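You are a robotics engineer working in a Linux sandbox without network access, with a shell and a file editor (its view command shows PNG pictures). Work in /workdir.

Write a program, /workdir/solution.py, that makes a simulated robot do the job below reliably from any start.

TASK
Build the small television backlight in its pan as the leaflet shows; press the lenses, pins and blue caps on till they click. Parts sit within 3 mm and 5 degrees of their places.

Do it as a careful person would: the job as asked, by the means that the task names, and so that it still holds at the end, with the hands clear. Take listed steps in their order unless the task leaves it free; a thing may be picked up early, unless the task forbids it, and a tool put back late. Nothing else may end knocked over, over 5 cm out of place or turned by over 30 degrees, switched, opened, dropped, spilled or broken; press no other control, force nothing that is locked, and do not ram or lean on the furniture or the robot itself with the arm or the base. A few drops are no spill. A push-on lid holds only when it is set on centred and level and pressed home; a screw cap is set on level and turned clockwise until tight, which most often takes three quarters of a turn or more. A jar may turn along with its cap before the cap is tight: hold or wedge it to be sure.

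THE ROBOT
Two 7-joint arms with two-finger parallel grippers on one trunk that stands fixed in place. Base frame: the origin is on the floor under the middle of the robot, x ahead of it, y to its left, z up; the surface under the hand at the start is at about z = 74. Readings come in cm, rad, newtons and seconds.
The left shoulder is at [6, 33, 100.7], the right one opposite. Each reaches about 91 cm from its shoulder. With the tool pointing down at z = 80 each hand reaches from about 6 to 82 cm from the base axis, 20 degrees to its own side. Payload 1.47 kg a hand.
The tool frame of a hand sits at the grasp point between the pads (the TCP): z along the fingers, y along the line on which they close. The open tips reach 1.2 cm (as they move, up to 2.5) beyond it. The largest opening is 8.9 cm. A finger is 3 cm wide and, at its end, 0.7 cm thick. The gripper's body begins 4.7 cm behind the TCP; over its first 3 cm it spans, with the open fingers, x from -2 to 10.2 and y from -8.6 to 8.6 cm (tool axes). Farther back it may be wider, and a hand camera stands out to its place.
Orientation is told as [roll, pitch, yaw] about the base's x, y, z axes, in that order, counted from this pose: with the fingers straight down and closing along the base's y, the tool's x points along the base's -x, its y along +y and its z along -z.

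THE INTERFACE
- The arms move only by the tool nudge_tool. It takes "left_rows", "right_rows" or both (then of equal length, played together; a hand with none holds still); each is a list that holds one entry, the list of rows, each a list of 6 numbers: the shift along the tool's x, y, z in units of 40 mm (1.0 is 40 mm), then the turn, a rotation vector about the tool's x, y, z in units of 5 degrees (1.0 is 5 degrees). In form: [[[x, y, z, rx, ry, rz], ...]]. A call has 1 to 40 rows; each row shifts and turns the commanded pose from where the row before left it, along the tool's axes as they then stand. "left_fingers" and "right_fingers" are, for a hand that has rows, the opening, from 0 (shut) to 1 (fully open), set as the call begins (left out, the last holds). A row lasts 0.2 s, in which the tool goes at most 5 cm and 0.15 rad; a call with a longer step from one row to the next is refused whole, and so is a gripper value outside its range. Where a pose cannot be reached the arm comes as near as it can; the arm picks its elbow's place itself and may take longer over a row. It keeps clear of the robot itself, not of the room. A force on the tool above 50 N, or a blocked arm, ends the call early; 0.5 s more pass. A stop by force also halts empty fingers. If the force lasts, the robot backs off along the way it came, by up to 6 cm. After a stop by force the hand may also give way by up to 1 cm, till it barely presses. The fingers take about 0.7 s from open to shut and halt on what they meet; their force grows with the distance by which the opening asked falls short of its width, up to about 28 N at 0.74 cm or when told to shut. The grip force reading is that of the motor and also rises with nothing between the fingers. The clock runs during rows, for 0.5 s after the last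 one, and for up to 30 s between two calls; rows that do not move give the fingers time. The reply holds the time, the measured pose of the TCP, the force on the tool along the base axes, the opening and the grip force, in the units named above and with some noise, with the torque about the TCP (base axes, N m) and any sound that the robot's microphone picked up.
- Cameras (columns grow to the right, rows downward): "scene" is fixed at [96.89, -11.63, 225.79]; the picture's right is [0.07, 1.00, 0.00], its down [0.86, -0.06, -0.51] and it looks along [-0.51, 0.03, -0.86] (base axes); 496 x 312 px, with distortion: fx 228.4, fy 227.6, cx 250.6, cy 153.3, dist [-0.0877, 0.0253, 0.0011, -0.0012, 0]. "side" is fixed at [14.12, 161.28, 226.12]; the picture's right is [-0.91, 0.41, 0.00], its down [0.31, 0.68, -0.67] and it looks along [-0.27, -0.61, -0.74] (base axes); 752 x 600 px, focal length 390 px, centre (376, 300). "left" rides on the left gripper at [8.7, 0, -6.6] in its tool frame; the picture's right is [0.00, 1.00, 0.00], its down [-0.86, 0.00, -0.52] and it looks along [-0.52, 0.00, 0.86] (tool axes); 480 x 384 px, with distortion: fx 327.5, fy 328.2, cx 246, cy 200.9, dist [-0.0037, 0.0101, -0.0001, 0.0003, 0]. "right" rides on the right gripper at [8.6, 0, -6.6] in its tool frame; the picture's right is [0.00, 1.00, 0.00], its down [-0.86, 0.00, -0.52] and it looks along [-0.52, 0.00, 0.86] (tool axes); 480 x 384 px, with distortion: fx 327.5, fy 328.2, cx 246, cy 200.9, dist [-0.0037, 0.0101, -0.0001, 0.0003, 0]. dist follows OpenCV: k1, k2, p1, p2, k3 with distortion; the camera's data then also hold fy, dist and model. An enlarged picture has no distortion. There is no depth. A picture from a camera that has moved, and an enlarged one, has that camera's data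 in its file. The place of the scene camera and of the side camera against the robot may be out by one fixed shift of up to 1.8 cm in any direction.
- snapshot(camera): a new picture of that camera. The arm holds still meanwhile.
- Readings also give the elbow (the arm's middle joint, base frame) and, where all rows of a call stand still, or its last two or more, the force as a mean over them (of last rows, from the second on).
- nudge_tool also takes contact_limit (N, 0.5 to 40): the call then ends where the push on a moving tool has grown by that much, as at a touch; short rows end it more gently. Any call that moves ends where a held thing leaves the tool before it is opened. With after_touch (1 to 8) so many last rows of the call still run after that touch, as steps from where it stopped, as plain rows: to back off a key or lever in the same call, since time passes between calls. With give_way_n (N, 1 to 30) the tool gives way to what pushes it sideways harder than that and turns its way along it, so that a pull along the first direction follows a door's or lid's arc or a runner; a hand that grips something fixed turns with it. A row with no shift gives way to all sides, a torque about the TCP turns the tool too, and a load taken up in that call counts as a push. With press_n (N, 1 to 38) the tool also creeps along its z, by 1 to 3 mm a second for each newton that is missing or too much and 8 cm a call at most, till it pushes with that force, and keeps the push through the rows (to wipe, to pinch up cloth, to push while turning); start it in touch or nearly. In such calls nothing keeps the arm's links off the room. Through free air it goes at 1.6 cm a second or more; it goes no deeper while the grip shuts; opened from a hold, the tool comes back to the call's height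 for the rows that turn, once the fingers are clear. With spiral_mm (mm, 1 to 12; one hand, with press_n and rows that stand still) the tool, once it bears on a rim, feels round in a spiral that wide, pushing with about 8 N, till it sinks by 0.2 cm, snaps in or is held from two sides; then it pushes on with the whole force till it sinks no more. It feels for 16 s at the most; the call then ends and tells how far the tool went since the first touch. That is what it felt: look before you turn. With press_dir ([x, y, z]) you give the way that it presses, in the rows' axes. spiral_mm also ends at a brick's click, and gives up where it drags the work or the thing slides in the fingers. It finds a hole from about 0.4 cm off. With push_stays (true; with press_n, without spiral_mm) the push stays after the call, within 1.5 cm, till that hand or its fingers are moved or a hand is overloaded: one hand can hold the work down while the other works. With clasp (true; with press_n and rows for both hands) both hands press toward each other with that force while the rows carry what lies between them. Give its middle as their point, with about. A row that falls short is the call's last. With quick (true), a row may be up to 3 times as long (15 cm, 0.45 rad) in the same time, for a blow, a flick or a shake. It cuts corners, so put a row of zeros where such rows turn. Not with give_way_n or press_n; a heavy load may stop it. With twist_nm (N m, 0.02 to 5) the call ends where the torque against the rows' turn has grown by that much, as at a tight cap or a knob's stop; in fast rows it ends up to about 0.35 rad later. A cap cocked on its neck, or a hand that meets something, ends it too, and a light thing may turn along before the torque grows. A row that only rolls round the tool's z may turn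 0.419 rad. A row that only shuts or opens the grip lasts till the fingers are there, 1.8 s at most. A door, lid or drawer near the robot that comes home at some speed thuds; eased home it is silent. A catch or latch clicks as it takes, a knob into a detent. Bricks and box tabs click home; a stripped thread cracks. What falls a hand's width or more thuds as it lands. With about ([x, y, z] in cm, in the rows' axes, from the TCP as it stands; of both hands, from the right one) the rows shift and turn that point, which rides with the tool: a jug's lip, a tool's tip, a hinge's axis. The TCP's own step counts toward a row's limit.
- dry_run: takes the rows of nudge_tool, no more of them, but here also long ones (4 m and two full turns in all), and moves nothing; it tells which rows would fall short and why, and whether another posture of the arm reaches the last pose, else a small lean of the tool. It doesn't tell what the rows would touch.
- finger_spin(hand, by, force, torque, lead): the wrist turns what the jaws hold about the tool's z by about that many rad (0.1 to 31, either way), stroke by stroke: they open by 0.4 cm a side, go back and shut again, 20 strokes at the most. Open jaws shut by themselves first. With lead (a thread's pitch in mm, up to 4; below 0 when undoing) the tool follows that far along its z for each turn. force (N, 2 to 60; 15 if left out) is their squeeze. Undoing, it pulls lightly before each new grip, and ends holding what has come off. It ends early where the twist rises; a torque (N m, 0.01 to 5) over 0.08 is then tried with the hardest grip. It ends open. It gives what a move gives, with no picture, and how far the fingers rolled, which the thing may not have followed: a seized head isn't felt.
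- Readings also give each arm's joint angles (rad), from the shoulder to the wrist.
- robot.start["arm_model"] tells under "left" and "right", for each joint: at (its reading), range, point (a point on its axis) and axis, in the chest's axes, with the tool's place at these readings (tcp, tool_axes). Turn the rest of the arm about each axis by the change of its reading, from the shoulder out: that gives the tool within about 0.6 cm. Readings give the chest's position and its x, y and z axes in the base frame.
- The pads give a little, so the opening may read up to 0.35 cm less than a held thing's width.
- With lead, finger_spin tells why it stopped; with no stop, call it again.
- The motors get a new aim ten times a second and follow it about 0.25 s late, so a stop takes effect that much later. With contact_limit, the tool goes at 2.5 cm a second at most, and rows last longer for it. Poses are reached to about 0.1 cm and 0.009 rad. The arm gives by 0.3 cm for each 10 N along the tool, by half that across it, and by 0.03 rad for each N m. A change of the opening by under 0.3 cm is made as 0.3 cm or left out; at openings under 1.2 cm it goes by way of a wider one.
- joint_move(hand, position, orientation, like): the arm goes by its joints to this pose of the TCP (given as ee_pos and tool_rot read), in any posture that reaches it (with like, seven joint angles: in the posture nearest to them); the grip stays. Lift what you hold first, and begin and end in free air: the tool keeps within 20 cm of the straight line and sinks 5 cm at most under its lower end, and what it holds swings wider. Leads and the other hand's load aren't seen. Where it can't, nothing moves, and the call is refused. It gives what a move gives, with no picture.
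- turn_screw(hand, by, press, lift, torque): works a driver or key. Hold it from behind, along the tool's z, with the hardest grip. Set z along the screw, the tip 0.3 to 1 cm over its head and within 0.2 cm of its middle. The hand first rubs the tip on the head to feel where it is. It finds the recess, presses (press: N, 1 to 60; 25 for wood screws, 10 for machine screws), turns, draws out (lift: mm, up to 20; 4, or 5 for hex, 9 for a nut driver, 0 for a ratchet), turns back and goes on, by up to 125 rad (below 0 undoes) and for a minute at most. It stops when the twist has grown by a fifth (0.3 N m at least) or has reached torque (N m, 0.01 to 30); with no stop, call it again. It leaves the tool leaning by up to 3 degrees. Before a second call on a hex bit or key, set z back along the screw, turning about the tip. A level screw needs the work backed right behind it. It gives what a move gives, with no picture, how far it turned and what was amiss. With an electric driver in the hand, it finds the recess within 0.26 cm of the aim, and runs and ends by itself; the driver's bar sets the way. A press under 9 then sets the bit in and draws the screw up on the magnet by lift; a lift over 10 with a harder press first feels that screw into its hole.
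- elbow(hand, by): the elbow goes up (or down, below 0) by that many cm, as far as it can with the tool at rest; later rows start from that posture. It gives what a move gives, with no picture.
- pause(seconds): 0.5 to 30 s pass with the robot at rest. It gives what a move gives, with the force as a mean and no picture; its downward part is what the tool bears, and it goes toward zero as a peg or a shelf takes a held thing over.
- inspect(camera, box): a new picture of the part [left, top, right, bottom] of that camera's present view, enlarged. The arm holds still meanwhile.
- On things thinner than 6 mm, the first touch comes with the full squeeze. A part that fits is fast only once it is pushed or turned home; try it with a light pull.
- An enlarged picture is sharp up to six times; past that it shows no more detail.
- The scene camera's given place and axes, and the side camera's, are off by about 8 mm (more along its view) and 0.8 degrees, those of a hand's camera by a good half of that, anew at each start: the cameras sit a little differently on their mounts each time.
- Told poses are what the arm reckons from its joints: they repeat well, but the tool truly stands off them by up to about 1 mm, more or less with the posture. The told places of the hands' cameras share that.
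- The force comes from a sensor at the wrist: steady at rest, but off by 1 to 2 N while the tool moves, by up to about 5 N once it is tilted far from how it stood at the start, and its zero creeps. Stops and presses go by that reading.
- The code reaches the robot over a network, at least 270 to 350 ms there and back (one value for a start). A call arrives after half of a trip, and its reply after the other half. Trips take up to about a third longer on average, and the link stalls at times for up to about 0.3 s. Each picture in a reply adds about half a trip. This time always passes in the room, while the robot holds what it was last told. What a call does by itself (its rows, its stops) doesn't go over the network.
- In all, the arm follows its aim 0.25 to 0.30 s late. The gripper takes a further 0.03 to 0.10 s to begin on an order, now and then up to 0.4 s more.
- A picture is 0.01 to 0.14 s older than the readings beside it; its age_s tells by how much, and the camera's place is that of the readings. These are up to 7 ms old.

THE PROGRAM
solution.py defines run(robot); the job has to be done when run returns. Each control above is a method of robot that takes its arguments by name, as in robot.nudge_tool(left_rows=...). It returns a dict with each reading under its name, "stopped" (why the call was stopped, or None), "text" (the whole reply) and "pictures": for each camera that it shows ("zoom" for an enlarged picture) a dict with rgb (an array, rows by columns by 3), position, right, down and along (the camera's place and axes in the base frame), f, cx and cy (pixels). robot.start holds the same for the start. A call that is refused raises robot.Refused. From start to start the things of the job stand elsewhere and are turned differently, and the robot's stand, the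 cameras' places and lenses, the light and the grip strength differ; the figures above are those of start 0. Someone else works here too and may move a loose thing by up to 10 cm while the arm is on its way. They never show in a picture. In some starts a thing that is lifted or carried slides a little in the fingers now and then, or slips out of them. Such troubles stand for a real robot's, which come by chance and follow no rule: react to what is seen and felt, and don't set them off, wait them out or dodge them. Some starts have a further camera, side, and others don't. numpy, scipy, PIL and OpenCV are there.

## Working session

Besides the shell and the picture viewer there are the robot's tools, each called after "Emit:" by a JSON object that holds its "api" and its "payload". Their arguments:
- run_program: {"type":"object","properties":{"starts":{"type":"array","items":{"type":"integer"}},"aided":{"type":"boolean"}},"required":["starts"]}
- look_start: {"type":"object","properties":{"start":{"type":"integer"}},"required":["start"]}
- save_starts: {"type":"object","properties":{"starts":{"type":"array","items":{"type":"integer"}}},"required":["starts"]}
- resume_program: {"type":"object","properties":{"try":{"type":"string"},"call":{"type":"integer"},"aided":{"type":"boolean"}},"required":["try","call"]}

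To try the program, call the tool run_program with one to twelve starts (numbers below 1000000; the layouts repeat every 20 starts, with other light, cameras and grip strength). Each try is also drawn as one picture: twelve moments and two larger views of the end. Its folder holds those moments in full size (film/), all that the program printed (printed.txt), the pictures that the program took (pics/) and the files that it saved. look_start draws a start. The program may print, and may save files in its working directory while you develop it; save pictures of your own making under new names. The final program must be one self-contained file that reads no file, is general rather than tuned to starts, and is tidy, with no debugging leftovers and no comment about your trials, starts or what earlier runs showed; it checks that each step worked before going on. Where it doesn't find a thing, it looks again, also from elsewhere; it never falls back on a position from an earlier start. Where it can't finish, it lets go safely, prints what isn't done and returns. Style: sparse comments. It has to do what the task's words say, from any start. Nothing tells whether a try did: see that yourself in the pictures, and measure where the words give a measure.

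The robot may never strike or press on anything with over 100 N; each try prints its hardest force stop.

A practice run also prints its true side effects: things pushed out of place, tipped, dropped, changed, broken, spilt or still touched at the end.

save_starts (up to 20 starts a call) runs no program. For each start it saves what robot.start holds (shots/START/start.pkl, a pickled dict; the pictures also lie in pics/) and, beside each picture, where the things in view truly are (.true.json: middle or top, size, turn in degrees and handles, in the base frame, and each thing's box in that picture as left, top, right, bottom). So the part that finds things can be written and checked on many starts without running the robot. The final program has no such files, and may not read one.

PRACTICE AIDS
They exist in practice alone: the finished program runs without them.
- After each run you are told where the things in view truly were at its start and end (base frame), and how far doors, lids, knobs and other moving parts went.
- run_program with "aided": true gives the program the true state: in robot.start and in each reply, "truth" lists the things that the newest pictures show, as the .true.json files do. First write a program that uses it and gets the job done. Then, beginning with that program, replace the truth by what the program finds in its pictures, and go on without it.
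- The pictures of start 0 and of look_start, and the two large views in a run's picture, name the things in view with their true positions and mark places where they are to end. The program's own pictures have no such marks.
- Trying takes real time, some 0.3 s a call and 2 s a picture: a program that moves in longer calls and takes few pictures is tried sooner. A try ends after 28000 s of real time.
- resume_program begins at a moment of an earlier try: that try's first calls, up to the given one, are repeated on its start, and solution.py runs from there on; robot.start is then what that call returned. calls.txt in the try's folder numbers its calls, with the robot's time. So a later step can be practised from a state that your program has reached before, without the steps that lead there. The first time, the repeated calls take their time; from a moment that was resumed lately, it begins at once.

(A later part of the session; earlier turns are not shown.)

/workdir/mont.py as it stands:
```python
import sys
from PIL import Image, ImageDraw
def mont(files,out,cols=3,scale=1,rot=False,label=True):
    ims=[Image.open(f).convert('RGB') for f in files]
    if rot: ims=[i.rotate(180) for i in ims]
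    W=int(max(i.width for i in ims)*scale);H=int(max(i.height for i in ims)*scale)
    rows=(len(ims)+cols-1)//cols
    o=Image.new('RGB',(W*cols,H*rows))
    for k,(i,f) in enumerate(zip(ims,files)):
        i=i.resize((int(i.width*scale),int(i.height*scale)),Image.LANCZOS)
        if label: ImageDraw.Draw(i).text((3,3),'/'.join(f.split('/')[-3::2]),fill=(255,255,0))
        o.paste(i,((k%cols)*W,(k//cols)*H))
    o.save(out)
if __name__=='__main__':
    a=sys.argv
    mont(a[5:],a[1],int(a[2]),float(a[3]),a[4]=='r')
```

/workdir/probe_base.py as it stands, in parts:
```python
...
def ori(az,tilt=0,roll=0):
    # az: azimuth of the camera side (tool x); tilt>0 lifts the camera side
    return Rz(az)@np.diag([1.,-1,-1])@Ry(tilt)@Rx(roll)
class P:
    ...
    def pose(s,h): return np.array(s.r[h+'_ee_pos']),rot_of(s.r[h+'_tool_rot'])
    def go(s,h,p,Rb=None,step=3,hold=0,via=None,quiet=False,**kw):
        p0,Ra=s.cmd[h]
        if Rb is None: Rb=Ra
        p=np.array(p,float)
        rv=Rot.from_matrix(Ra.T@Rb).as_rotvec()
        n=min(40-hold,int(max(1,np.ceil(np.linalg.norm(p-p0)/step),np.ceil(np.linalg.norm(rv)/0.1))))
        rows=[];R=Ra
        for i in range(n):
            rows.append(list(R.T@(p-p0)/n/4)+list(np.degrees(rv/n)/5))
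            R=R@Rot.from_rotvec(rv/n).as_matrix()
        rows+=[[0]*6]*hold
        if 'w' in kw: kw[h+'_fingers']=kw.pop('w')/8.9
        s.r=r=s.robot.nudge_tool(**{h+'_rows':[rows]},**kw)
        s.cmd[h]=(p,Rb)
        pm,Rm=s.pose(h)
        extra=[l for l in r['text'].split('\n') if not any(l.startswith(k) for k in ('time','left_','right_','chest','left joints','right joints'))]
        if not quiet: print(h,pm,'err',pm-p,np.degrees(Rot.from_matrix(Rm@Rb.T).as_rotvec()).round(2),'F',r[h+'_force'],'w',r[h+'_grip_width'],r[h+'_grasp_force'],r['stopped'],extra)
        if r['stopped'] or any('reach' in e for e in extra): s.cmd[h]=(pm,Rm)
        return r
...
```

```bash
cd /workdir; cut -c1-125 runs/005_start0/printed.txt; F=($(ls runs/005_start0/pics/*.png | grep -v 000_)); python3 mont.py pics/m.png 4 1.0 n ${F[@]}
```

```text
right [ 50.   -25.08  95.02] err [ 0.   -0.08  0.02] [ 0.23  0.06 -0.18] F [0.0, 0.1, 0.1] w 8.87 0.1 None []
[1.122, -0.093, -0.923, 2.152, -0.08, 1.047, -1.326]
right [ 55.07 -20.02  90.08] err [ 0.07 -0.02  0.08] [-0.11  0.11 -0.09] F [0.0, 0.0, 0.2] w 8.87 0.1 None []
[1.162, 0.333, -0.981, 1.986, 0.33, 0.993, 0.024]
right [ 55.04 -20.03  90.07] err [ 0.04 -0.03  0.07] [-0.    0.11  0.03] F [0.0, -0.1, 0.4] w 8.87 0.0 None []
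right [ 55.04 -20.03  90.07] err [ 0.04 -0.03  0.07] [-0.    0.11  0.03] F [-0.1, -0.1, 0.1] w 8.87 0.0 None []
right [ 55.04 -20.03  90.07] err [ 0.04 -0.03  0.07] [-0.    0.11  0.03] F [-0.2, 0.0, 0.2] w 8.87 0.1 None []
right [ 55.04 -20.03  90.07] err [-0.01 -0.03  0.07] [-0.11  0.11  0.03] F [-0.3, 0.0, 0.3] w 8.87 0.2 None []
right [ 55.15 -20.03  90.06] err [ 0.05 -0.03  0.06] [-0.11  0.11 -0.03] F [-0.2, 0.0, 0.0] w 8.87 0.0 None []
right [ 55.13 -19.91  90.05] err [0.03 0.04 0.05] [ 0.    0.11 -0.02] F [-0.1, 0.0, 0.3] w 8.87 0.1 None []
right [ 55.14 -19.92  90.05] err [ 0.04 -0.02  0.05] [-0.11  0.11 -0.02] F [-0.1, 0.1, -0.1] w 8.87 0.0 None []
right [ 55.13 -19.92  90.16] err [ 0.03 -0.02  0.11] [ 0.    0.11 -0.02] F [0.1, 0.0, -0.1] w 8.87 0.1 None []
right [ 55.04 -20.01  90.08] err [ 0.04 -0.01  0.08] [ 0.    0.11 -0.02] F [-0.2, 0.0, 0.1] w 8.87 0.1 None []
right [ 55.04 -20.04  88.08] err [ 0.04 -0.04  0.08] [-0.11  0.17  0.02] F [0.1, -0.4, 0.0] w 8.87 0.0 None []
right [ 55.02 -20.03  90.14] err [ 0.02 -0.03  0.14] [ 0.    0.   -0.02] F [0.1, 0.0, 0.0] w 8.87 0.0 None []
right [ 59.99 -19.99  90.1 ] err [-0.01  0.01  0.1 ] [-0.11  0.17  0.02] F [-0.1, 0.3, 0.4] w 8.87 0.1 None []
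right [ 54.95 -20.    90.02] err [-0.05  0.    0.02] [-0.    0.11  0.03] F [0.2, 0.0, 0.1] w 8.87 0.0 None []
slow
right [ 54.99 -19.99  88.12] err [-0.01  0.01  0.12] [-0.11  0.11  0.03] F [0.0, 0.0, 0.5] w 8.87 0.1 None []
right [ 55.   -20.05  90.08] err [ 0.   -0.05  0.08] [-0.    0.11  0.03] F [0.1, -0.1, 0.1] w 8.87 0.0 None []
right [ 60.01 -20.02  90.05] err [ 0.01 -0.02  0.05] [-0.11  0.11  0.03] F [-0.3, 0.1, 0.1] w 8.87 0.2 None []
right [ 55.   -20.01  90.08] err [ 0.   -0.01  0.08] [-0.    0.11  0.03] F [0.3, 0.1, 0.1] w 8.87 0.2 None []
left [47.93 23.27 96.87] err [-2.07 -1.73  1.87] [ 0.    0.   24.28] F [-0.1, -0.4, -0.3] w 8.87 0.1 None ['left hand out of 
[2.443, -1.874, -0.764, 2.032, -1.513, 2.419, -3.06]
left [47.91 23.24 96.86] err [-2.09  8.24  6.86] [  0.     0.   113.82] F [0.5, -0.6, 0.2] w 8.87 0.1 None ['left hand out of
[2.539, -1.953, -0.668, 2.032, -1.588, 2.527, -3.065]
left [49.98  5.07 88.03] err [-0.02  0.07  0.03] [-0.13  0.19  0.28] F [-0.8, -2.0, 1.1] w 8.87 0.1 None []
[1.991, -1.644, -1.761, 2.29, -0.78, 0.475, -1.061]
right [50.02 -8.01 88.12] err [ 0.02 -0.01  0.12] [-0.11  0.11  0.02] F [0.3, -0.3, 0.3] w 8.87 0.0 None []
right [49.99 -8.01 88.11] err [-0.01 -0.01  0.11] [ 0.    0.11 -0.02] F [0.0, -0.3, 0.1] w 1.77 0.0 None []
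right [50.03 -8.04 88.08] err [ 0.03 -0.04  0.08] [0.   0.   0.05] F [-0.3, 0.0, 0.2] w 1.77 0.0 None []
right [50.03 -8.04 88.08] err [ 0.03 -0.04  0.08] [0.   0.   0.05] F [-0.2, 0.1, 0.0] w 0.0 22.6 None []
left [49.99 25.18 95.05] err [-0.01  0.18  0.05] [-0.11 -0.06  0.21] F [0.1, 0.3, 0.2] w 8.87 0.0 None []
right [64.07  1.98 76.47] err [ 0.07 -0.02  3.47] [-0.11 -0.    0.21] F [-0.3, -0.1, 0.8] w 0.0 22.7 stopped in row 13 (right
right [64.07  1.98 76.47] err [0. 0. 0.] [0. 0. 0.] F [-0.3, -0.1, 0.1] w 0.0 22.8 None []
right [63.99  2.   76.56] err [-0.01  0.    3.56] [ 0.11  0.11 -0.32] F [-0.3, -0.1, 0.8] w 1.28 0.0 stopped in row 12 (right
right [63.99  2.01 76.56] err [0.   0.01 0.  ] [0. 0. 0.] F [-0.2, -0.2, 0.4] w 1.28 0.4 None []
right [63.98  1.98 76.55] err [-0.02 -0.02  3.55] [ 0.   -0.17  0.21] F [0.1, -0.1, 0.6] w 1.8 0.1 stopped in row 12 (right h
right [63.97  1.99 76.56] err [-0.01  0.01  0.01] [ 0.   -0.11 -0.  ] F [-0.3, 0.0, 0.2] w 1.8 0.1 None []
right [63.99  2.01 76.55] err [-0.01  0.01  3.55] [-0.   -0.11 -0.32] F [-0.1, 0.0, 0.5] w 2.61 0.1 stopped in row 12 (right 
right [64.    2.02 76.55] err [0.01 0.01 0.  ] [-0.   -0.11  0.  ] F [-0.2, 0.1, 0.0] w 2.61 0.0 None []
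right [64.    2.07 76.44] err [0.   0.07 3.44] [-0.    0.11  0.32] F [0.1, -0.2, 0.7] w 4.0 0.1 stopped in row 13 (right hand
right [64.    2.07 76.44] err [0. 0. 0.] [ 0.11  0.   -0.  ] F [-0.3, -0.1, 0.4] w 4.0 0.0 None []
right [63.98  1.97 76.17] err [-0.02 -0.03  3.17] [ 0.    0.17 -0.21] F [0.1, 0.2, 0.7] w 6.0 0.0 stopped in row 13 (right ha
right [63.98  1.97 76.17] err [0. 0. 0.] [0. 0. 0.] F [-0.1, 0.1, 0.6] w 6.0 0.0 None []
right [64.    1.95 75.27] err [ 0.   -0.05  2.27] [ 0.   -0.17  0.32] F [0.1, -0.3, 0.7] w 8.87 0.2 stopped in row 17 (right 
right [64.    1.96 75.28] err [0.   0.01 0.01] [0. 0. 0.] F [-0.2, -0.1, 0.5] w 8.87 0.2 None []
```

View /workdir/pics/m.png

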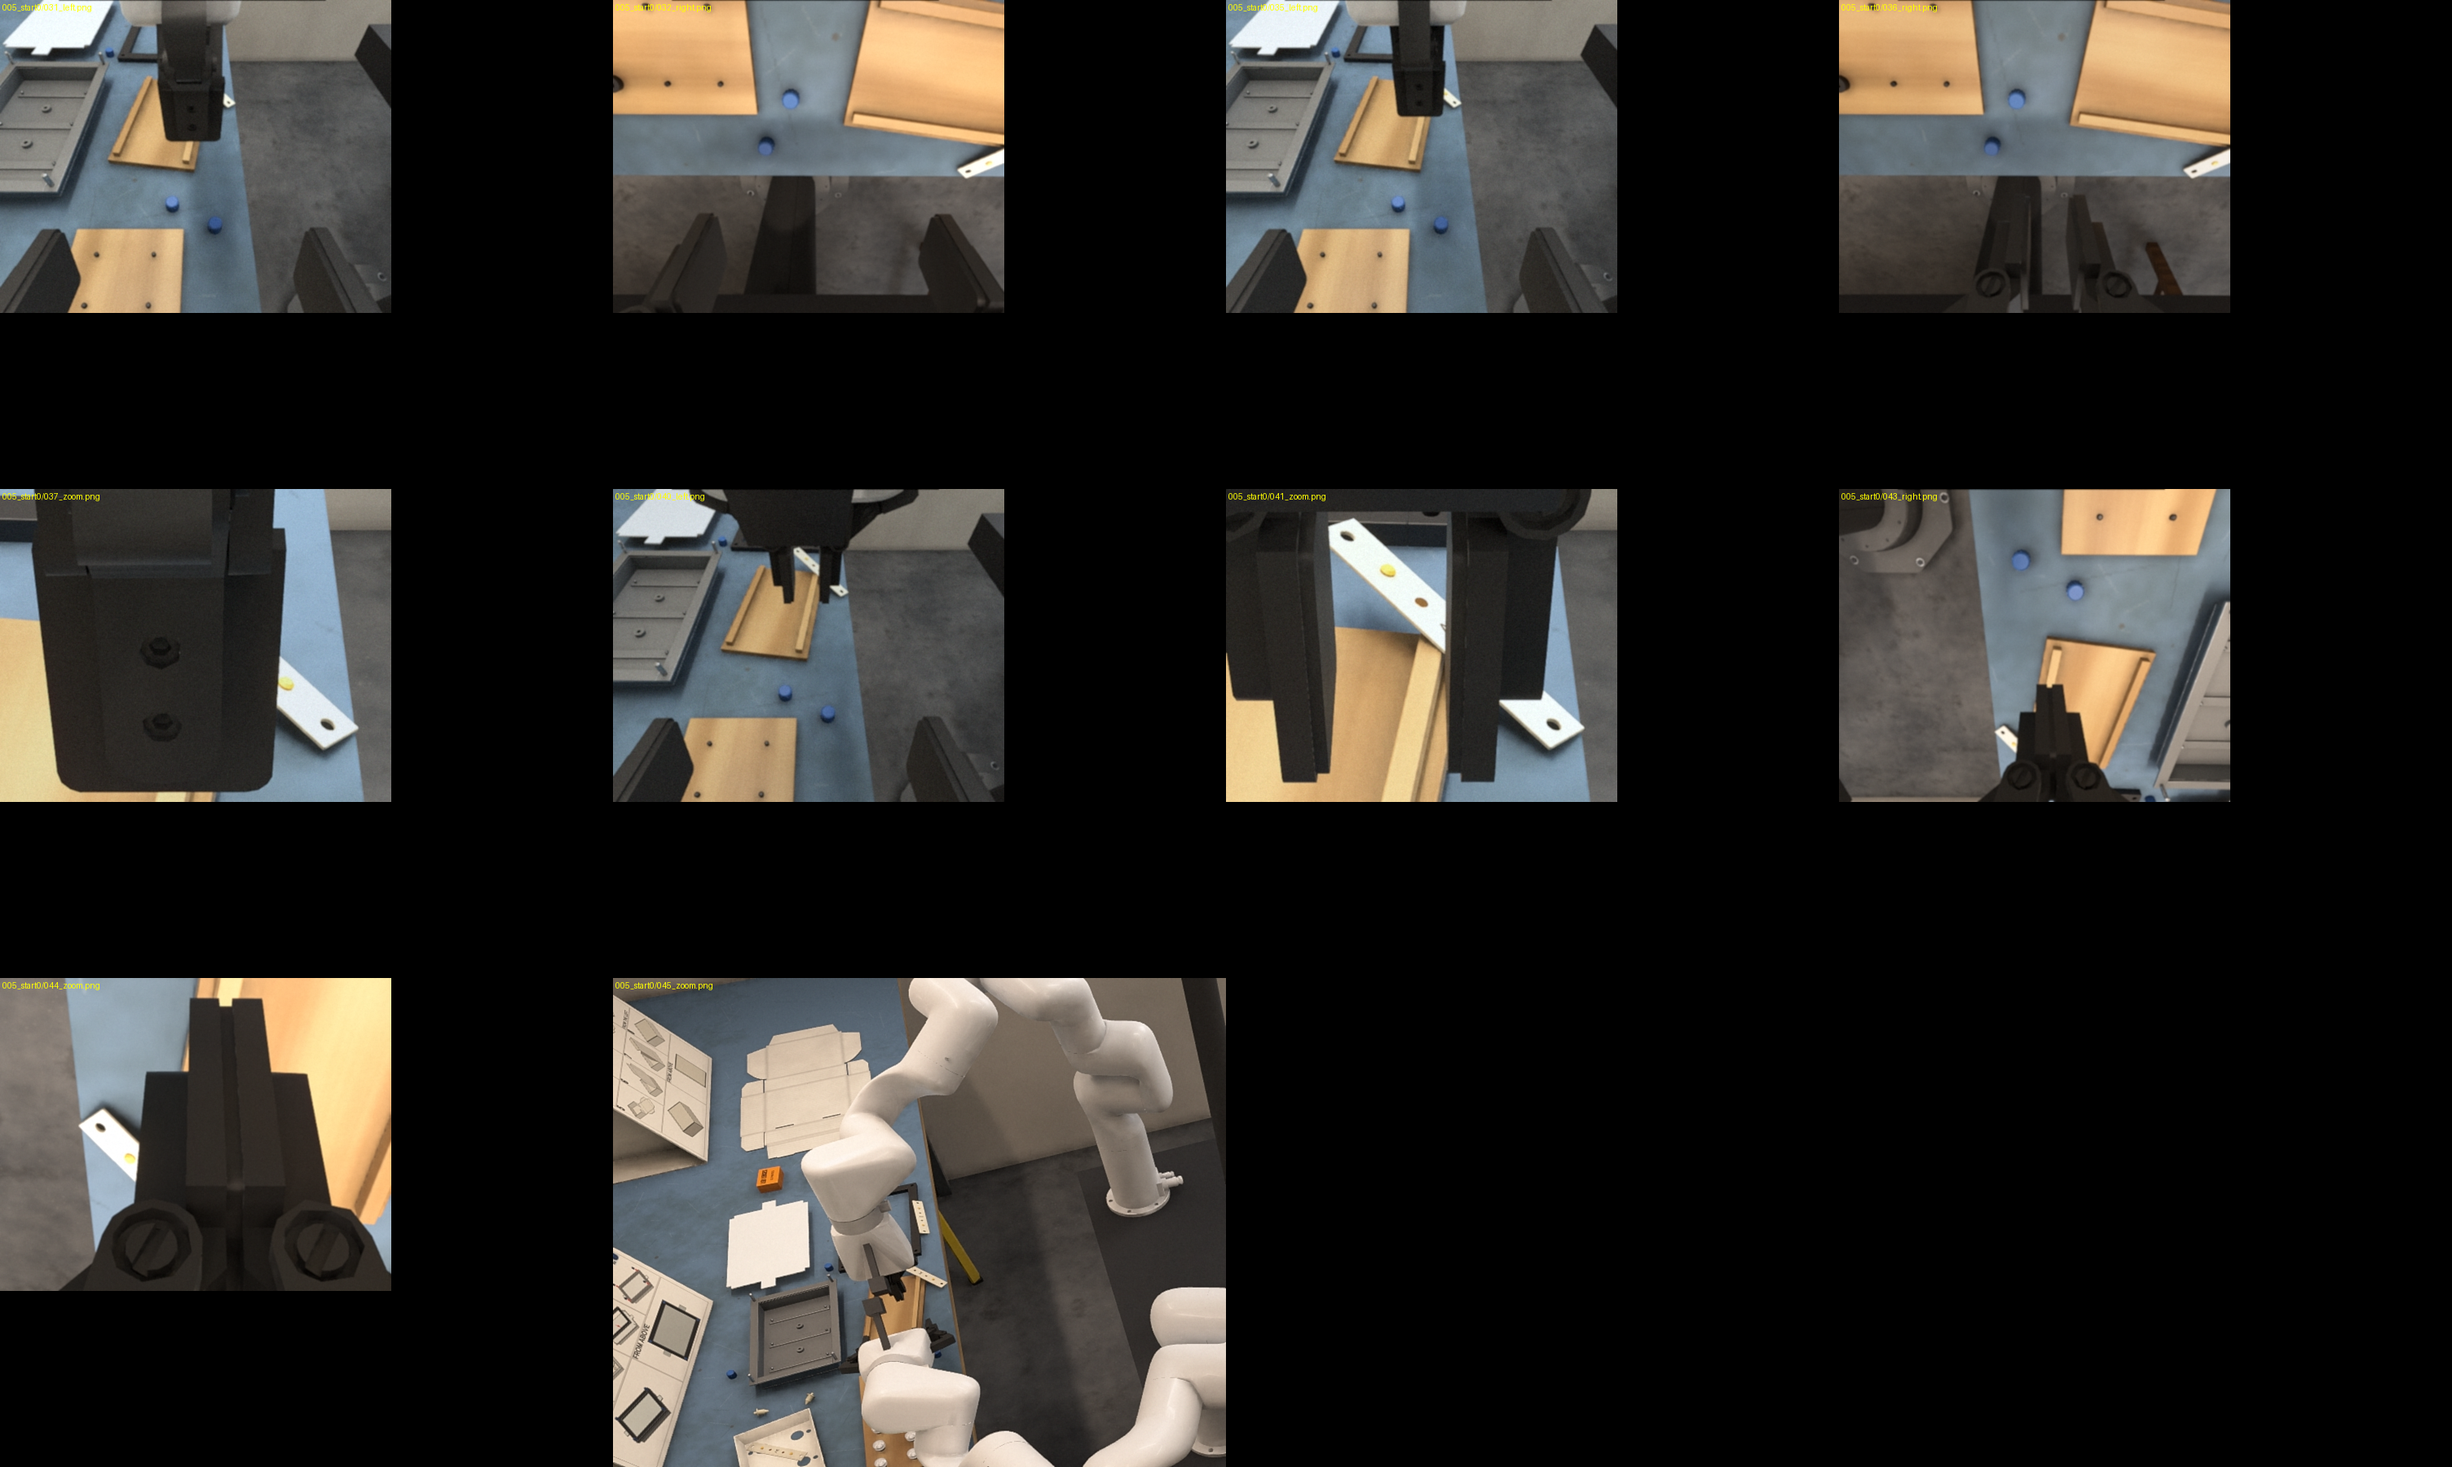

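```bash
cd /workdir; cat >> probe_base.py <<'EOF'
def truth(robot,name,near):
    T=[t for t in robot.start['truth'] if name in t['name']]
    return min(T,key=lambda t:np.linalg.norm(np.array(t['centre'][:2])-near))
def show(r,name):
    print('   TRUTH',[(t['centre'],t['yaw'],t['tilt']) for t in r['truth'] if name in t['name']])
def home(p):
    p.go('right',[50,-25,95],ori(90),quiet=True); p.go('right',[55,-25,90],ori(0),quiet=True)
    p.go('left',[50,25,95],ori(-90),quiet=True); p.go('left',[55,25,90],ori(0),quiet=True)
EOF
sed -i "s/r\['stopped'\],extra)/[e[:60] for e in extra])/" probe_base.py
cat probe_base.py > solution.py; cat >> solution.py <<'EOF'
def run(robot):
    p=P(robot); home(p); h='right'
    # flat strip
    t=truth(robot,'strip',[57,-34]); c=np.array(t['centre']); R=ori(t['yaw']+90)
    for lift in (0,0.05):
        p.go(h,[c[0],c[1],80],R,w=2.6,hold=3)
        p.go(h,[c[0],c[1],76.9]); p.go(h,[c[0],c[1],76.2],step=.08,contact_limit=2)
        q=p.pose(h)[0]
        p.go(h,q+[0,0,lift],hold=2)
        p.go(h,p.cmd[h][0],w=0,hold=5)
        p.go(h,q+[0,0,4],step=1)
        show(robot.inspect(camera=h,box=[120,60,360,384]),'strip')
        p.go(h,q+[0,0,-.3],step=.25,contact_limit=3)
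        p.go(h,p.cmd[h][0],w=2.6,hold=5)
        p.go(h,q+[0,0,6])
    # diffuser by the tab
    t=truth(robot,'diffuser',[75,-44]); c=np.array(t['centre']); a=np.radians(t['yaw']); u=np.array([np.cos(a),np.sin(a),0])
    if u[1]<0:u=-u
    az=np.degrees(np.arctan2(-u[1],-u[0]))
    g=c+u*(11.3+1.5+0.15); R=ori(az,0,0)
    p.go(h,[60,-35,86],ori(-20))
    p.go(h,g+[0,0,8],R,w=4.5)
    robot.snapshot(camera=h)
    p.go(h,g+[0,0,1.8],step=.5,contact_limit=3)
    p.go(h,p.cmd[h][0],w=0,hold=6)
    show(robot.snapshot(camera=h),'diffuser')
    p.go(h,g+[0,0,3.8],step=.3,hold=4)
    show(robot.snapshot(camera=h),'diffuser')
    p.go(h,g+[0,0,7.8],step=.5,hold=4)
    show(robot.snapshot(camera=h),'diffuser'); print(p.r['right_ft_torque'])
    p.go(h,g+[-5,0,7.8],step=1,hold=14)
    show(robot.snapshot(camera=h),'diffuser')
    p.go(h,g+[0,0,7.8],step=1)
    p.go(h,g+[0,0,1.8],step=.3,contact_limit=4)
    p.go(h,p.cmd[h][0],w=4.5,hold=6)
    p.go(h,g+[0,0,9])
    # frame by the far bar
    t=truth(robot,'frame',[55,-44]); c=np.array(t['centre']); a=np.radians(t['yaw']); u=np.array([np.cos(a),np.sin(a),0]); v=np.array([-u[1],u[0],0])
    if v[0]<0: v=-v
    g=c+v*6.5; g[2]=76.62
    p.go(h,g+[0,0,6],ori(t['yaw']),w=3)
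    p.go(h,g,step=.5,contact_limit=3)
    p.go(h,p.cmd[h][0],w=0,hold=6)
    p.go(h,g+[0,0,5],step=.5,hold=4); print(p.r['right_ft_torque'])
    show(robot.snapshot(camera=h),'frame')
    p.go(h,g,step=.3,contact_limit=4)
    p.go(h,p.cmd[h][0],w=3,hold=6)
    p.go(h,g+[0,0,10])
    # reflector by its near wall
    h='left'
    t=truth(robot,'reflector',[75,14]); c=np.array(t['centre']); a=np.radians(t['yaw']); u=np.array([np.cos(a),np.sin(a),0]); v=np.array([-u[1],u[0],0])
    if v[0]<0: v=-v
    top=c-v*5.83; top[2]=75.75
    R=ori(t['yaw'],0,26)
    if R[0,2]<0: R=ori(t['yaw'],0,-26)
    g=top+R[:,2]*(0.7-2.55)
    p.go(h,g-R[:,2]*6,R,w=1.5)
    robot.snapshot(camera=h)
    p.go(h,g,step=.5,contact_limit=3)
    p.go(h,p.cmd[h][0],w=0,hold=6)
    p.go(h,g+[0,0,5],step=.5,hold=4); print(p.r['left_ft_torque'])
    show(robot.snapshot(camera=h),'reflector')
    p.go(h,g,step=.3,contact_limit=4)
    p.go(h,p.cmd[h][0],w=1.5,hold=6)
    p.go(h,g-R[:,2]*6)
EOF
```

```text
(no output)
```

Emit:
{"api": "run_program", "payload": {"starts": [5], "aided": true}}

```text
start 5: the program ran to its end; ended at 137 s after 57 calls; force stops 0; side effects: none; picture: runs/006_start5/film.png
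truly, at the start (base frame, cm): small backlight pan middle [71.8, -12.1, 76.3], turned -98.0 degrees; short light strip middle [57.1, -34.1, 74.2], turned -9.0 degrees; short light strip middle [47.5, -32.5, 74.2], turned 179.0 degrees; short light strip middle [70.4, 13.5, 75.4], turned -79.0 degrees; small white reflector middle [73.5, 17.4, 74.9], turned -85.0 degrees; small diffuser middle [74.5, -42.9, 76.1], turned -86.0 degrees; black panel frame middle [55.8, -38.2, 74.4], turned -92.0 degrees; round lens middle [53.6, 24.5, 75.8], turned -90.0 degrees; round lens middle [53.6, 20.5, 75.8], turned -90.0 degrees; round lens middle [53.6, 16.5, 75.8], turned -90.0 degrees; round lens middle [58.6, 24.5, 75.8], turned -90.0 degrees; round lens middle [58.6, 20.5, 75.8], turned -90.0 degrees; round lens middle [58.6, 16.5, 75.8], turned -90.0 degrees; support pin middle [50.0, 2.7, 74.5], turned 83.0 degrees; support pin middle [48.0, 25.0, 74.5], turned -129.0 degrees; blue push cap middle [63.8, 18.0, 74.6], turned 173.0 degrees
truly, at the end (base frame, cm): small backlight pan middle [71.8, -12.1, 76.3], turned -98.0 degrees; short light strip middle [57.0, -34.0, 74.2], turned -9.0 degrees; short light strip middle [47.5, -32.5, 74.2], turned 179.0 degrees; short light strip middle [70.4, 13.5, 75.4], turned -79.0 degrees; small white reflector middle [73.5, 17.4, 74.9], turned -85.0 degrees; small diffuser middle [74.5, -43.0, 76.1], turned -86.0 degrees; black panel frame middle [55.8, -38.3, 74.4], turned -92.0 degrees; round lens middle [58.6, 24.5, 75.8], turned -90.0 degrees; round lens middle [58.6, 20.5, 75.8], turned -90.0 degrees; blue push cap middle [63.8, 18.0, 74.6], turned 173.0 degrees; peg board middle [56.1, 14.5, 74.8], turned -90.0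 degrees; black loudspeaker middle [65.6, -62.5, 74.9], turned -92.0 degrees; silver tuner middle [56.6, -63.1, 74.8], turned -90.0 degrees; orange lens pack middle [74.6, -62.5, 75.0], turned -95.0 degrees; strip rest middle [54.3, -11.0, 74.8], turned -90.0 degrees; white spares box inner wall middle [67.1, -73.7, 74.1], turned to 0.0 degrees (shut 90.0, open 0.0)
truly, parts that move: white spares box inner wall turns from 90 (shut) to 0 (open) degrees: 0 at the start, 0 to 0 on the way, 0 at the end
7 -0.09] F [-0.4, -0.2, -1.0] w 2.39 23.5 []
   TRUTH [([74.5, -43.0, 78.1], -86.0, 0)]
right [ 73.58 -29.92  83.89] err [-0.017  0.062 -0.01 ] [ 0.01 -0.17 -0.09] F [-0.3, 0.0, -0.6] w 2.39 24.0 []
   TRUTH [([74.5, -42.9, 82.1], -86.0, 0)]
[0.09, -0.03, 0.0]
right [ 68.53 -29.92  83.92] err [-0.067  0.062  0.02 ] [ 0.01 -0.17 -0.09] F [-0.5, 0.1, -0.7] w 2.39 23.7 []
   TRUTH [([69.4, -42.9, 82.1], -86.0, 0)]
right [ 73.57 -30.    83.93] err [-0.027 -0.018  0.03 ] [ 0.01 -0.17 -0.09] F [-0.4, 0.1, -0.8] w 2.39 23.5 []
right [ 73.54 -29.96  77.92] err [-0.057  0.022  0.02 ] [-0.16 -0.18 -0.09] F [-0.2, -0.4, 0.1] w 2.39 23.7 []
right [ 73.54 -29.97  77.92] err [-0.057  0.012  0.02 ] [-0.16 -0.18 -0.09] F [-0.7, -0.1, 0.0] w 4.47 0.1 []
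right [ 73.53 -29.94  85.16] err [-0.067  0.042  0.06 ] [-0.16 -0.18 -0.09] F [-0.5, 0.1, -0.2] w 4.47 0.1 []
right [ 62.26 -38.34  82.68] err [-0.036  0.087  0.06 ] [ 0.11 -0.23 -0.22] F [-0.5, 0.2, -0.2] w 3.0 0.1 []
right [ 62.23 -38.42  76.64] err [-0.066  0.007  0.02 ] [ 0.    0.   -0.17] F [-0.4, -0.1, -0.1] w 3.0 0.1 []
right [ 62.22 -38.42  76.63] err [-0.076  0.007  0.01 ] [ 0.    0.   -0.17] F [-0.2, -0.2, -0.1] w 1.6 23.3 []
right [ 62.27 -38.42  81.59] err [-0.026  0.007 -0.03 ] [-0.   -0.11 -0.17] F [-0.3, 0.0, -0.6] w 1.6 23.6 []
[-0.01, -0.08, 0.0]
   TRUTH [([55.7, -38.3, 79.4], -92.0, 0)]
right [ 62.28 -38.42  76.66] err [-0.016  0.007  0.04 ] [ 0.    0.   -0.17] F [-0.3, 0.0, -0.9] w 1.6 24.2 []
right [ 62.27 -38.39  76.66] err [-0.026  0.037  0.04 ] [ 0.    0.   -0.17] F [-0.4, -0.2, -0.1] w 3.04 0.1 []
right [ 62.21 -38.37  86.69] err [-0.086  0.057  0.07 ] [-0.   -0.11 -0.17] F [-0.3, 0.2, -0.2] w 3.04 0.1 []
left [64.21 16.49 82.72] err [-0.054 -0.102 -0.086] [-0.14  0.26 -0.29] F [-0.5, 0.1, -0.1] w 1.51 0.0 []
left [66.88 16.71 77.37] err [-0.004 -0.111 -0.043] [-0.25  0.25 -0.23] F [-0.5, 0.0, -0.4] w 1.51 0.2 []
left [66.86 16.73 77.36] err [-0.024 -0.091 -0.053] [-0.25  0.25 -0.23] F [-0.6, 0.0, -0.6] w 0.08 19.2 []
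left [66.87 16.7  82.35] err [-0.014 -0.121 -0.063] [-0.25  0.25 -0.23] F [-0.4, 0.0, -0.4] w 0.08 19.8 []
[0.01, -0.05, 0.0]
   TRUTH [([73.5, 17.4, 80.0], -85.0, 1)]
left [66.84 16.67 77.44] err [-0.044 -0.151  0.027] [-0.25  0.25 -0.23] F [-0.8, -0.3, -0.7] w 0.08 20.0 []
left [66.84 16.69 77.45] err [-0.044 -0.131  0.037] [-0.25  0.25 -0.23] F [-0.7, -0.4, -0.6] w 1.47 0.1 []
left [64.19 16.53 82.86] err [-0.074 -0.062  0.054] [-0.25  0.25 -0.23] F [-0.2, -0.2, -0.4] w 1.47 0.0 []
```

```bash
cd /workdir; head -28 runs/006_start5/printed.txt | cut -c1-135; F=($(ls runs/006_start5/pics/*.png | grep -v 000_)); python3 mont.py pics/m.png 4 0.8 n ${F[0]} ${F[1]} ${F[2]} ${F[5]} ${F[@]:7:4}
```

```text
right [ 57.24 -34.09  80.09] err [0.14 0.01 0.09] [-0.1   0.13  0.11] F [-0.2, 0.3, -0.1] w 2.56 0.0 []
right [ 57.25 -34.14  77.07] err [ 0.15 -0.04  0.17] [-0.1   0.13  0.11] F [-0.2, 0.2, 0.2] w 2.56 0.0 []
right [ 57.21 -34.14  76.45] err [ 0.11 -0.04  0.25] [-0.1   0.13  0.11] F [-0.7, 0.1, 0.4] w 2.56 0.1 ['stopped in row 9 (right hand):
right [ 57.23 -34.15  76.45] err [ 0.02 -0.01  0.  ] [0. 0. 0.] F [-0.4, 0.3, -0.1] w 2.56 0.0 []
right [ 57.18 -34.14  76.51] err [-0.03  0.    0.06] [ 0.08 -0.24  0.  ] F [0.0, -0.3, 1.2] w 0.0 18.3 []
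right [ 57.14 -34.13  78.68] err [-0.07  0.01 -1.77] [-0.02 -0.11  0.  ] F [-0.4, -0.1, -0.2] w 0.0 19.3 ['stopped in row 3 (right hand
   TRUTH [([57.3, -34.1, 74.2], -9.0, 0), ([47.5, -32.5, 74.2], 179.0, 0), ([70.4, 13.5, 75.4], -79.0, 13)]
right [ 57.19 -34.09  76.52] err [-0.02  0.05  0.37] [ 0.1  -0.13  0.  ] F [-0.3, 0.2, 0.4] w 0.0 19.5 ['stopped in row 11 (right hand)
right [ 57.28 -34.1   76.52] err [ 0.09 -0.01  0.  ] [0. 0. 0.] F [-0.2, 0.2, -0.1] w 2.6 0.0 []
right [ 57.21 -34.21  82.46] err [ 0.   -0.07  0.01] [-0.11  0.02 -0.  ] F [-0.5, 0.4, -0.2] w 2.6 0.0 []
right [ 57.16 -34.18  80.01] err [ 0.06 -0.08  0.01] [0.   0.   0.11] F [-0.4, 0.0, -0.1] w 2.6 0.0 []
right [ 57.17 -34.19  76.94] err [ 0.07 -0.09  0.04] [-0.02 -0.11  0.11] F [-0.2, 0.1, -0.1] w 2.6 0.2 []
right [ 57.17 -34.18  76.46] err [ 0.07 -0.08  0.26] [0.   0.   0.11] F [-0.5, 0.1, 0.2] w 2.6 0.1 ['stopped in row 8 (right hand): the
right [ 57.17 -34.18  76.46] err [ 0.    0.   -0.05] [0. 0. 0.] F [-0.4, -0.1, -0.1] w 2.6 0.3 []
right [ 57.19 -34.18  76.51] err [0.02 0.   0.  ] [-0.02 -0.11 -0.  ] F [-0.1, 0.0, 0.8] w 0.0 18.1 []
right [ 57.08 -34.14  78.72] err [-0.09  0.04 -1.74] [0. 0. 0.] F [-0.4, 0.1, -0.2] w 0.0 19.5 ['stopped in row 3 (right hand): the hel
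   TRUTH [([57.3, -34.1, 74.2], -9.0, 0), ([47.5, -32.5, 74.2], 179.0, 0), ([70.4, 13.5, 75.4], -79.0, 13)]
right [ 57.2  -34.2   76.52] err [ 0.03 -0.02  0.36] [0. 0. 0.] F [-0.1, 0.1, 0.0] w 0.0 18.0 ['stopped in row 11 (right hand): the for
right [ 57.2  -34.2   76.53] err [0.   0.   0.01] [0. 0. 0.] F [-0.1, -0.2, 0.0] w 2.6 0.0 []
right [ 57.06 -34.13  82.36] err [-0.11  0.05 -0.1 ] [0. 0. 0.] F [-0.4, 0.3, -0.6] w 2.6 0.1 []
right [ 59.96 -34.97  86.09] err [-0.04  0.03  0.09] [ 0.07 -0.15 -0.2 ] F [-0.2, 0.1, -0.1] w 2.6 0.1 []
right [ 73.52 -29.93  84.12] err [-0.077  0.052  0.02 ] [-0.21 -0.24 -0.21] F [-0.3, -0.1, -0.2] w 4.47 0.1 []
right [ 73.56 -29.91  77.81] err [-0.037  0.072 -0.09 ] [-0.1  -0.18 -0.09] F [-0.3, 0.0, 0.0] w 4.47 0.1 []
right [ 73.57 -29.92  77.85] err [-0.027  0.062 -0.05 ] [-0.16 -0.18 -0.09] F [-0.4, -0.1, 0.0] w 2.39 23.9 []
   TRUTH [([74.5, -42.9, 76.1], -86.0, 0)]
right [ 73.56 -29.94  79.93] err [-0.037  0.042  0.03 ] [ 0.01 -0.17 -0.09] F [-0.4, -0.2, -1.0] w 2.39 23.5 []
   TRUTH [([74.5, -43.0, 78.1], -86.0, 0)]
right [ 73.58 -29.92  83.89] err [-0.017  0.062 -0.01 ] [ 0.01 -0.17 -0.09] F [-0.3, 0.0, -0.6] w 2.39 24.0 []
```

View /workdir/pics/m.png

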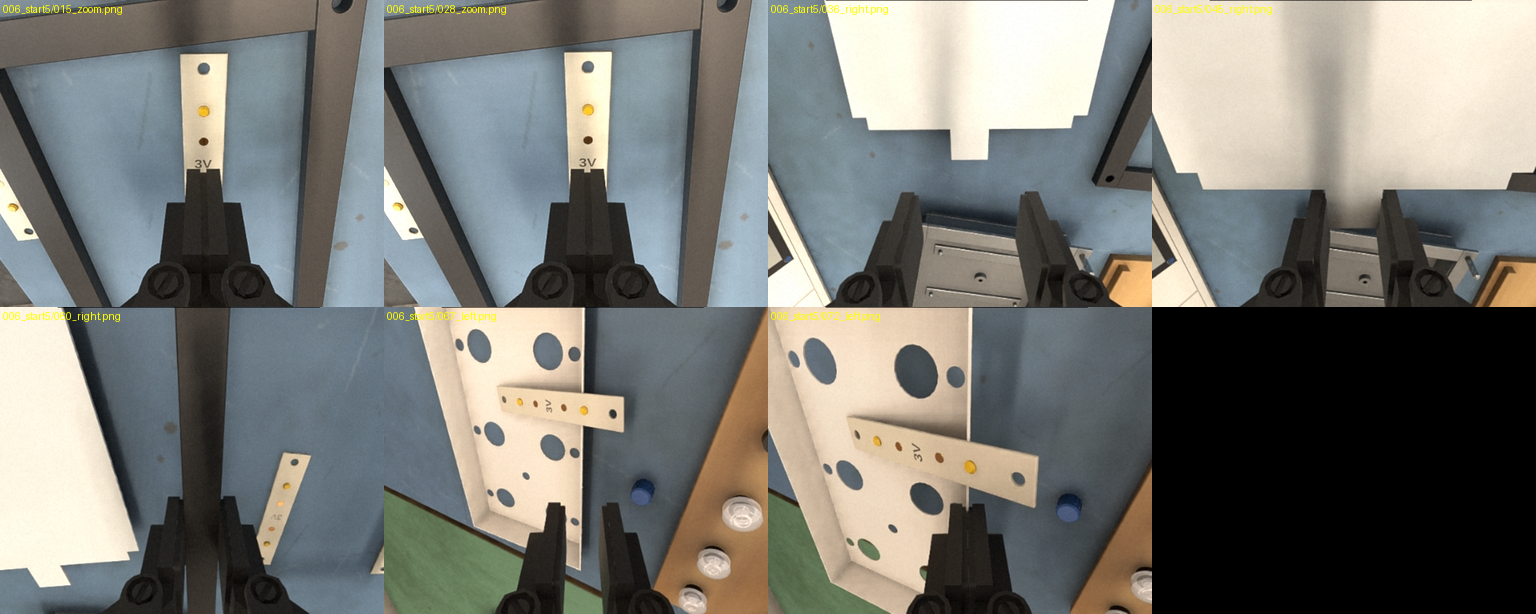

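```bash
cd /workdir; cat probe_base.py > solution.py; cat >> solution.py <<'EOF'
def run(robot):
    p=P(robot); home(p); h='right'
    t=truth(robot,'strip',[57,-34])
    for press,w,tilt in ((0,1.6,0),(3,1.6,0),(8,1.6,0),(8,1.3,0),(15,1.3,0),(15,0,0),(25,0,0),(3,1.5,15),(10,1.2,15)):
        print('=====',press,w,tilt)
        c=np.array(t['centre']); c[2]=74; R=ori(t['yaw']+90,tilt)
        g=c-R@np.array([-1.15*(tilt>0),0,2.55])
        p.go(h,g+[0,0,.6],R,w=2.4,hold=3,quiet=True)
        p.go(h,g-[0,0,.5],step=.08,contact_limit=2,quiet=True)
        q=p.pose(h)[0]
        if press: p.go(h,q-[0,0,.03*press],step=.1,hold=3)
        p.go(h,p.cmd[h][0],w=w,hold=5)
        p.go(h,q+[0,0,2],step=.5)
        r=robot.inspect(camera=h,box=[190,170,300,258])
        t=min([x for x in r['truth'] if 'strip' in x['name']],key=lambda x:np.linalg.norm(np.array(x['centre'][:2])-c[:2])); print(t['centre'],t['yaw'],t['tilt'])
        p.go(h,q+[0,0,.1],step=.5,contact_limit=3,quiet=True)
        p.go(h,p.cmd[h][0],w=2.4,hold=5,quiet=True)
        t['centre'][2]=74.2
EOF
```

```text
(no output)
```

Emit:
{"api": "run_program", "payload": {"starts": [5], "aided": true}}

```text
start 5: the program ran to its end; ended at 157 s after 75 calls; force stops 0; side effects: none; picture: runs/007_start5/film.png
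truly, at the start (base frame, cm): small backlight pan middle [71.8, -12.1, 76.3], turned -98.0 degrees; short light strip middle [57.1, -34.1, 74.2], turned -9.0 degrees; short light strip middle [47.5, -32.5, 74.2], turned 179.0 degrees; short light strip middle [70.4, 13.5, 75.4], turned -79.0 degrees; small white reflector middle [73.5, 17.4, 74.9], turned -85.0 degrees; small diffuser middle [74.5, -42.9, 76.1], turned -86.0 degrees; black panel frame middle [55.8, -38.2, 74.4], turned -92.0 degrees; round lens middle [53.6, 24.5, 75.8], turned -90.0 degrees; round lens middle [53.6, 20.5, 75.8], turned -90.0 degrees; round lens middle [53.6, 16.5, 75.8], turned -90.0 degrees; round lens middle [58.6, 24.5, 75.8], turned -90.0 degrees; round lens middle [58.6, 20.5, 75.8], turned -90.0 degrees; round lens middle [58.6, 16.5, 75.8], turned -90.0 degrees; support pin middle [50.0, 2.7, 74.5], turned 83.0 degrees; support pin middle [48.0, 25.0, 74.5], turned -129.0 degrees; blue push cap middle [63.8, 18.0, 74.6], turned 173.0 degrees
truly, at the end (base frame, cm): small backlight pan middle [71.8, -12.1, 76.3], turned -98.0 degrees; short light strip middle [58.0, -34.2, 74.2], turned -8.0 degrees; short light strip middle [47.5, -32.5, 74.2], turned 179.0 degrees; short light strip middle [70.4, 13.5, 75.4], turned -79.0 degrees; small white reflector middle [73.5, 17.4, 74.9], turned -85.0 degrees; small diffuser middle [74.5, -42.9, 76.1], turned -86.0 degrees; black panel frame middle [55.8, -38.2, 74.4], turned -92.0 degrees; round lens middle [53.6, 24.5, 75.8], turned -90.0 degrees; round lens middle [53.6, 20.5, 75.8], turned -90.0 degrees; round lens middle [53.6, 16.5, 75.8], turned -90.0 degrees; round lens middle [58.6, 24.5, 75.8], turned -90.0 degrees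; round lens middle [58.6, 20.5, 75.8], turned -90.0 degrees; round lens middle [58.6, 16.5, 75.8], turned -90.0 degrees; support pin middle [50.0, 2.7, 74.5], turned 83.0 degrees; support pin middle [48.0, 25.0, 74.5], turned -129.0 degrees; blue push cap middle [63.8, 18.0, 74.6], turned 173.0 degrees
07 -0.01  0.28] [0. 0. 0.] F [-0.9, 0.1, 5.7] w 1.68 1.1 []
right [ 57.28 -34.12  78.45] err [-0.01 -0.02  0.  ] [0.02 0.11 0.  ] F [-0.3, 0.1, 0.1] w 1.55 0.0 []
[57.3, -34.1, 74.2] -9.0 0
===== 8 1.3 0
right [ 57.33 -34.07  76.44] err [0.02 0.   0.24] [ 0.02  0.11 -0.  ] F [-2.1, 0.1, 4.3] w 2.35 0.0 []
right [ 57.41 -34.06  76.57] err [0.1  0.01 0.37] [-0.02 -0.11 -0.  ] F [-2.4, -0.1, 7.5] w 1.36 1.1 []
right [ 57.28 -34.07  78.46] err [-0.03  0.    0.02] [ 0.02  0.11 -0.  ] F [-0.1, -0.1, -0.4] w 1.32 0.1 []
[57.3, -34.1, 74.2] -9.0 0
===== 15 1.3 0
right [ 57.26 -34.18  76.44] err [ 0.03 -0.01  0.44] [0. 0. 0.] F [-3.9, 0.0, 8.2] w 2.44 0.8 []
right [ 57.42 -34.18  76.55] err [ 0.19 -0.01  0.55] [ 0.01 -0.29 -0.  ] F [-1.8, 0.2, 9.6] w 1.41 2.6 []
right [ 57.21 -34.16  77.45] err [-0.02  0.01 -1.  ] [-0.02 -0.11  0.  ] F [-0.5, -0.2, 0.0] w 1.28 0.0 ['stopped in row 4 (right hand): the held thing left the tool;']
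[57.4, -34.2, 74.2] -9.0 0
===== 15 0 0
right [ 57.41 -34.2   76.44] err [ 0.03 -0.01  0.44] [ 0.02  0.11 -0.  ] F [-4.3, -0.1, 8.3] w 2.44 1.6 []
right [ 57.59 -34.24  76.49] err [ 0.21 -0.05  0.49] [ 0.09 -0.19 -0.11] F [-0.9, 0.2, 8.8] w 0.0 17.9 []
right [ 57.42 -34.21  77.61] err [ 0.04 -0.02 -0.84] [ 0.02  0.11 -0.  ] F [-0.4, 0.1, 0.0] w 0.0 18.9 ['stopped in row 4 (right hand): the held thing left the tool;']
[57.6, -34.2, 74.2] -9.0 0
===== 25 0 0
right [ 57.68 -34.24  76.44] err [ 0.05 -0.01  0.74] [0.02 0.11 0.  ] F [-4.9, 0.3, 13.0] w 2.48 1.7 []
right [ 57.8  -34.24  76.5 ] err [ 0.17 -0.01  0.8 ] [ 0.06 -0.36 -0.11] F [-4.6, 0.1, 14.3] w 0.0 17.9 []
right [ 57.63 -34.23  77.32] err [ 0.    0.   -1.13] [-0.    0.   -0.11] F [-0.3, 0.0, 0.2] w 0.0 18.2 ['stopped in row 4 (right hand): the held thing left the tool;']
[57.9, -34.3, 74.2] -9.0 0
===== 3 1.5 15
right [ 57.97 -33.9   76.74] err [0.01 0.   0.09] [0. 0. 0.] F [-0.8, 0.2, 2.5] w 2.39 0.2 []
right [ 57.98 -33.91  76.75] err [ 0.02 -0.01  0.1 ] [-0.11  0.02 -0.  ] F [-0.7, 0.1, 2.4] w 1.81 5.2 []
right [ 57.95 -33.84  78.72] err [-0.01  0.06 -0.02] [0. 0. 0.] F [-0.3, -0.1, -0.3] w 1.81 4.6 []
[58.0, -34.2, 76.1] -9.0 1
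===== 10 1.2 15
right [ 58.07 -33.75  76.75] err [0.02 0.   0.29] [-0.11  0.02 -0.  ] F [-2.9, 0.4, 5.9] w 2.44 0.3 []
right [ 58.12 -33.76  76.76] err [ 0.07 -0.01  0.3 ] [-0.34  0.05 -0.11] F [-2.6, -0.5, 6.3] w 1.76 10.6 []
right [ 58.07 -33.69  78.77] err [0.02 0.06 0.01] [-0.24 -0.07 -0.03] F [-0.3, -0.2, 0.0] w 1.76 10.9 []
[58.1, -34.2, 76.2] -8.0 0
```

```bash
cd /workdir; cat $(ls -d runs/* | tail -1)/printed.txt | cut -c1-135 | sed 's/err \[[^]]*\] \[[^]]*\]//'
```

```text
===== 0 1.6 0
right [ 57.17 -34.15  76.57]  F [-0.4, 0.3, 2.5] w 1.55 1.0 []
right [ 57.2  -34.1   78.41]  F [-0.2, 0.1, -0.2] w 1.55 0.0 []
[57.2, -34.1, 74.2] -9.0 0
===== 3 1.6 0
right [ 57.28 -34.1   76.44]  F [-0.8, 0.1, 2.2] w 2.39 0.2 []
right [ 57.32 -34.09  76.55]  F [-1.4, 0.2, 4.2] w 1.6 0.8 []
right [ 57.25 -34.08  78.45]  F [0.0, 0.3, 0.0] w 1.6 0.1 []
[57.3, -34.1, 74.2] -9.0 0
===== 8 1.6 0
right [ 57.31 -34.11  76.45]  F [-1.6, -0.1, 4.3] w 2.39 0.3 []
right [ 57.36 -34.11  76.49]  F [-0.9, 0.1, 5.7] w 1.68 1.1 []
right [ 57.28 -34.12  78.45]  F [-0.3, 0.1, 0.1] w 1.55 0.0 []
[57.3, -34.1, 74.2] -9.0 0
===== 8 1.3 0
right [ 57.33 -34.07  76.44]  F [-2.1, 0.1, 4.3] w 2.35 0.0 []
right [ 57.41 -34.06  76.57]  F [-2.4, -0.1, 7.5] w 1.36 1.1 []
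right [ 57.28 -34.07  78.46]  F [-0.1, -0.1, -0.4] w 1.32 0.1 []
[57.3, -34.1, 74.2] -9.0 0
===== 15 1.3 0
right [ 57.26 -34.18  76.44]  F [-3.9, 0.0, 8.2] w 2.44 0.8 []
right [ 57.42 -34.18  76.55]  F [-1.8, 0.2, 9.6] w 1.41 2.6 []
right [ 57.21 -34.16  77.45]  F [-0.5, -0.2, 0.0] w 1.28 0.0 ['stopped in row 4 (right hand)
[57.4, -34.2, 74.2] -9.0 0
===== 15 0 0
right [ 57.41 -34.2   76.44]  F [-4.3, -0.1, 8.3] w 2.44 1.6 []
right [ 57.59 -34.24  76.49]  F [-0.9, 0.2, 8.8] w 0.0 17.9 []
right [ 57.42 -34.21  77.61]  F [-0.4, 0.1, 0.0] w 0.0 18.9 ['stopped in row 4 (right hand):
[57.6, -34.2, 74.2] -9.0 0
===== 25 0 0
right [ 57.68 -34.24  76.44]  F [-4.9, 0.3, 13.0] w 2.48 1.7 []
right [ 57.8  -34.24  76.5 ]  F [-4.6, 0.1, 14.3] w 0.0 17.9 []
right [ 57.63 -34.23  77.32]  F [-0.3, 0.0, 0.2] w 0.0 18.2 ['stopped in row 4 (right hand):
[57.9, -34.3, 74.2] -9.0 0
===== 3 1.5 15
right [ 57.97 -33.9   76.74]  F [-0.8, 0.2, 2.5] w 2.39 0.2 []
right [ 57.98 -33.91  76.75]  F [-0.7, 0.1, 2.4] w 1.81 5.2 []
right [ 57.95 -33.84  78.72]  F [-0.3, -0.1, -0.3] w 1.81 4.6 []
[58.0, -34.2, 76.1] -9.0 1
===== 10 1.2 15
right [ 58.07 -33.75  76.75]  F [-2.9, 0.4, 5.9] w 2.44 0.3 []
right [ 58.12 -33.76  76.76]  F [-2.6, -0.5, 6.3] w 1.76 10.6 []
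right [ 58.07 -33.69  78.77]  F [-0.3, -0.2, 0.0] w 1.76 10.9 []
[58.1, -34.2, 76.2] -8.0 0
```

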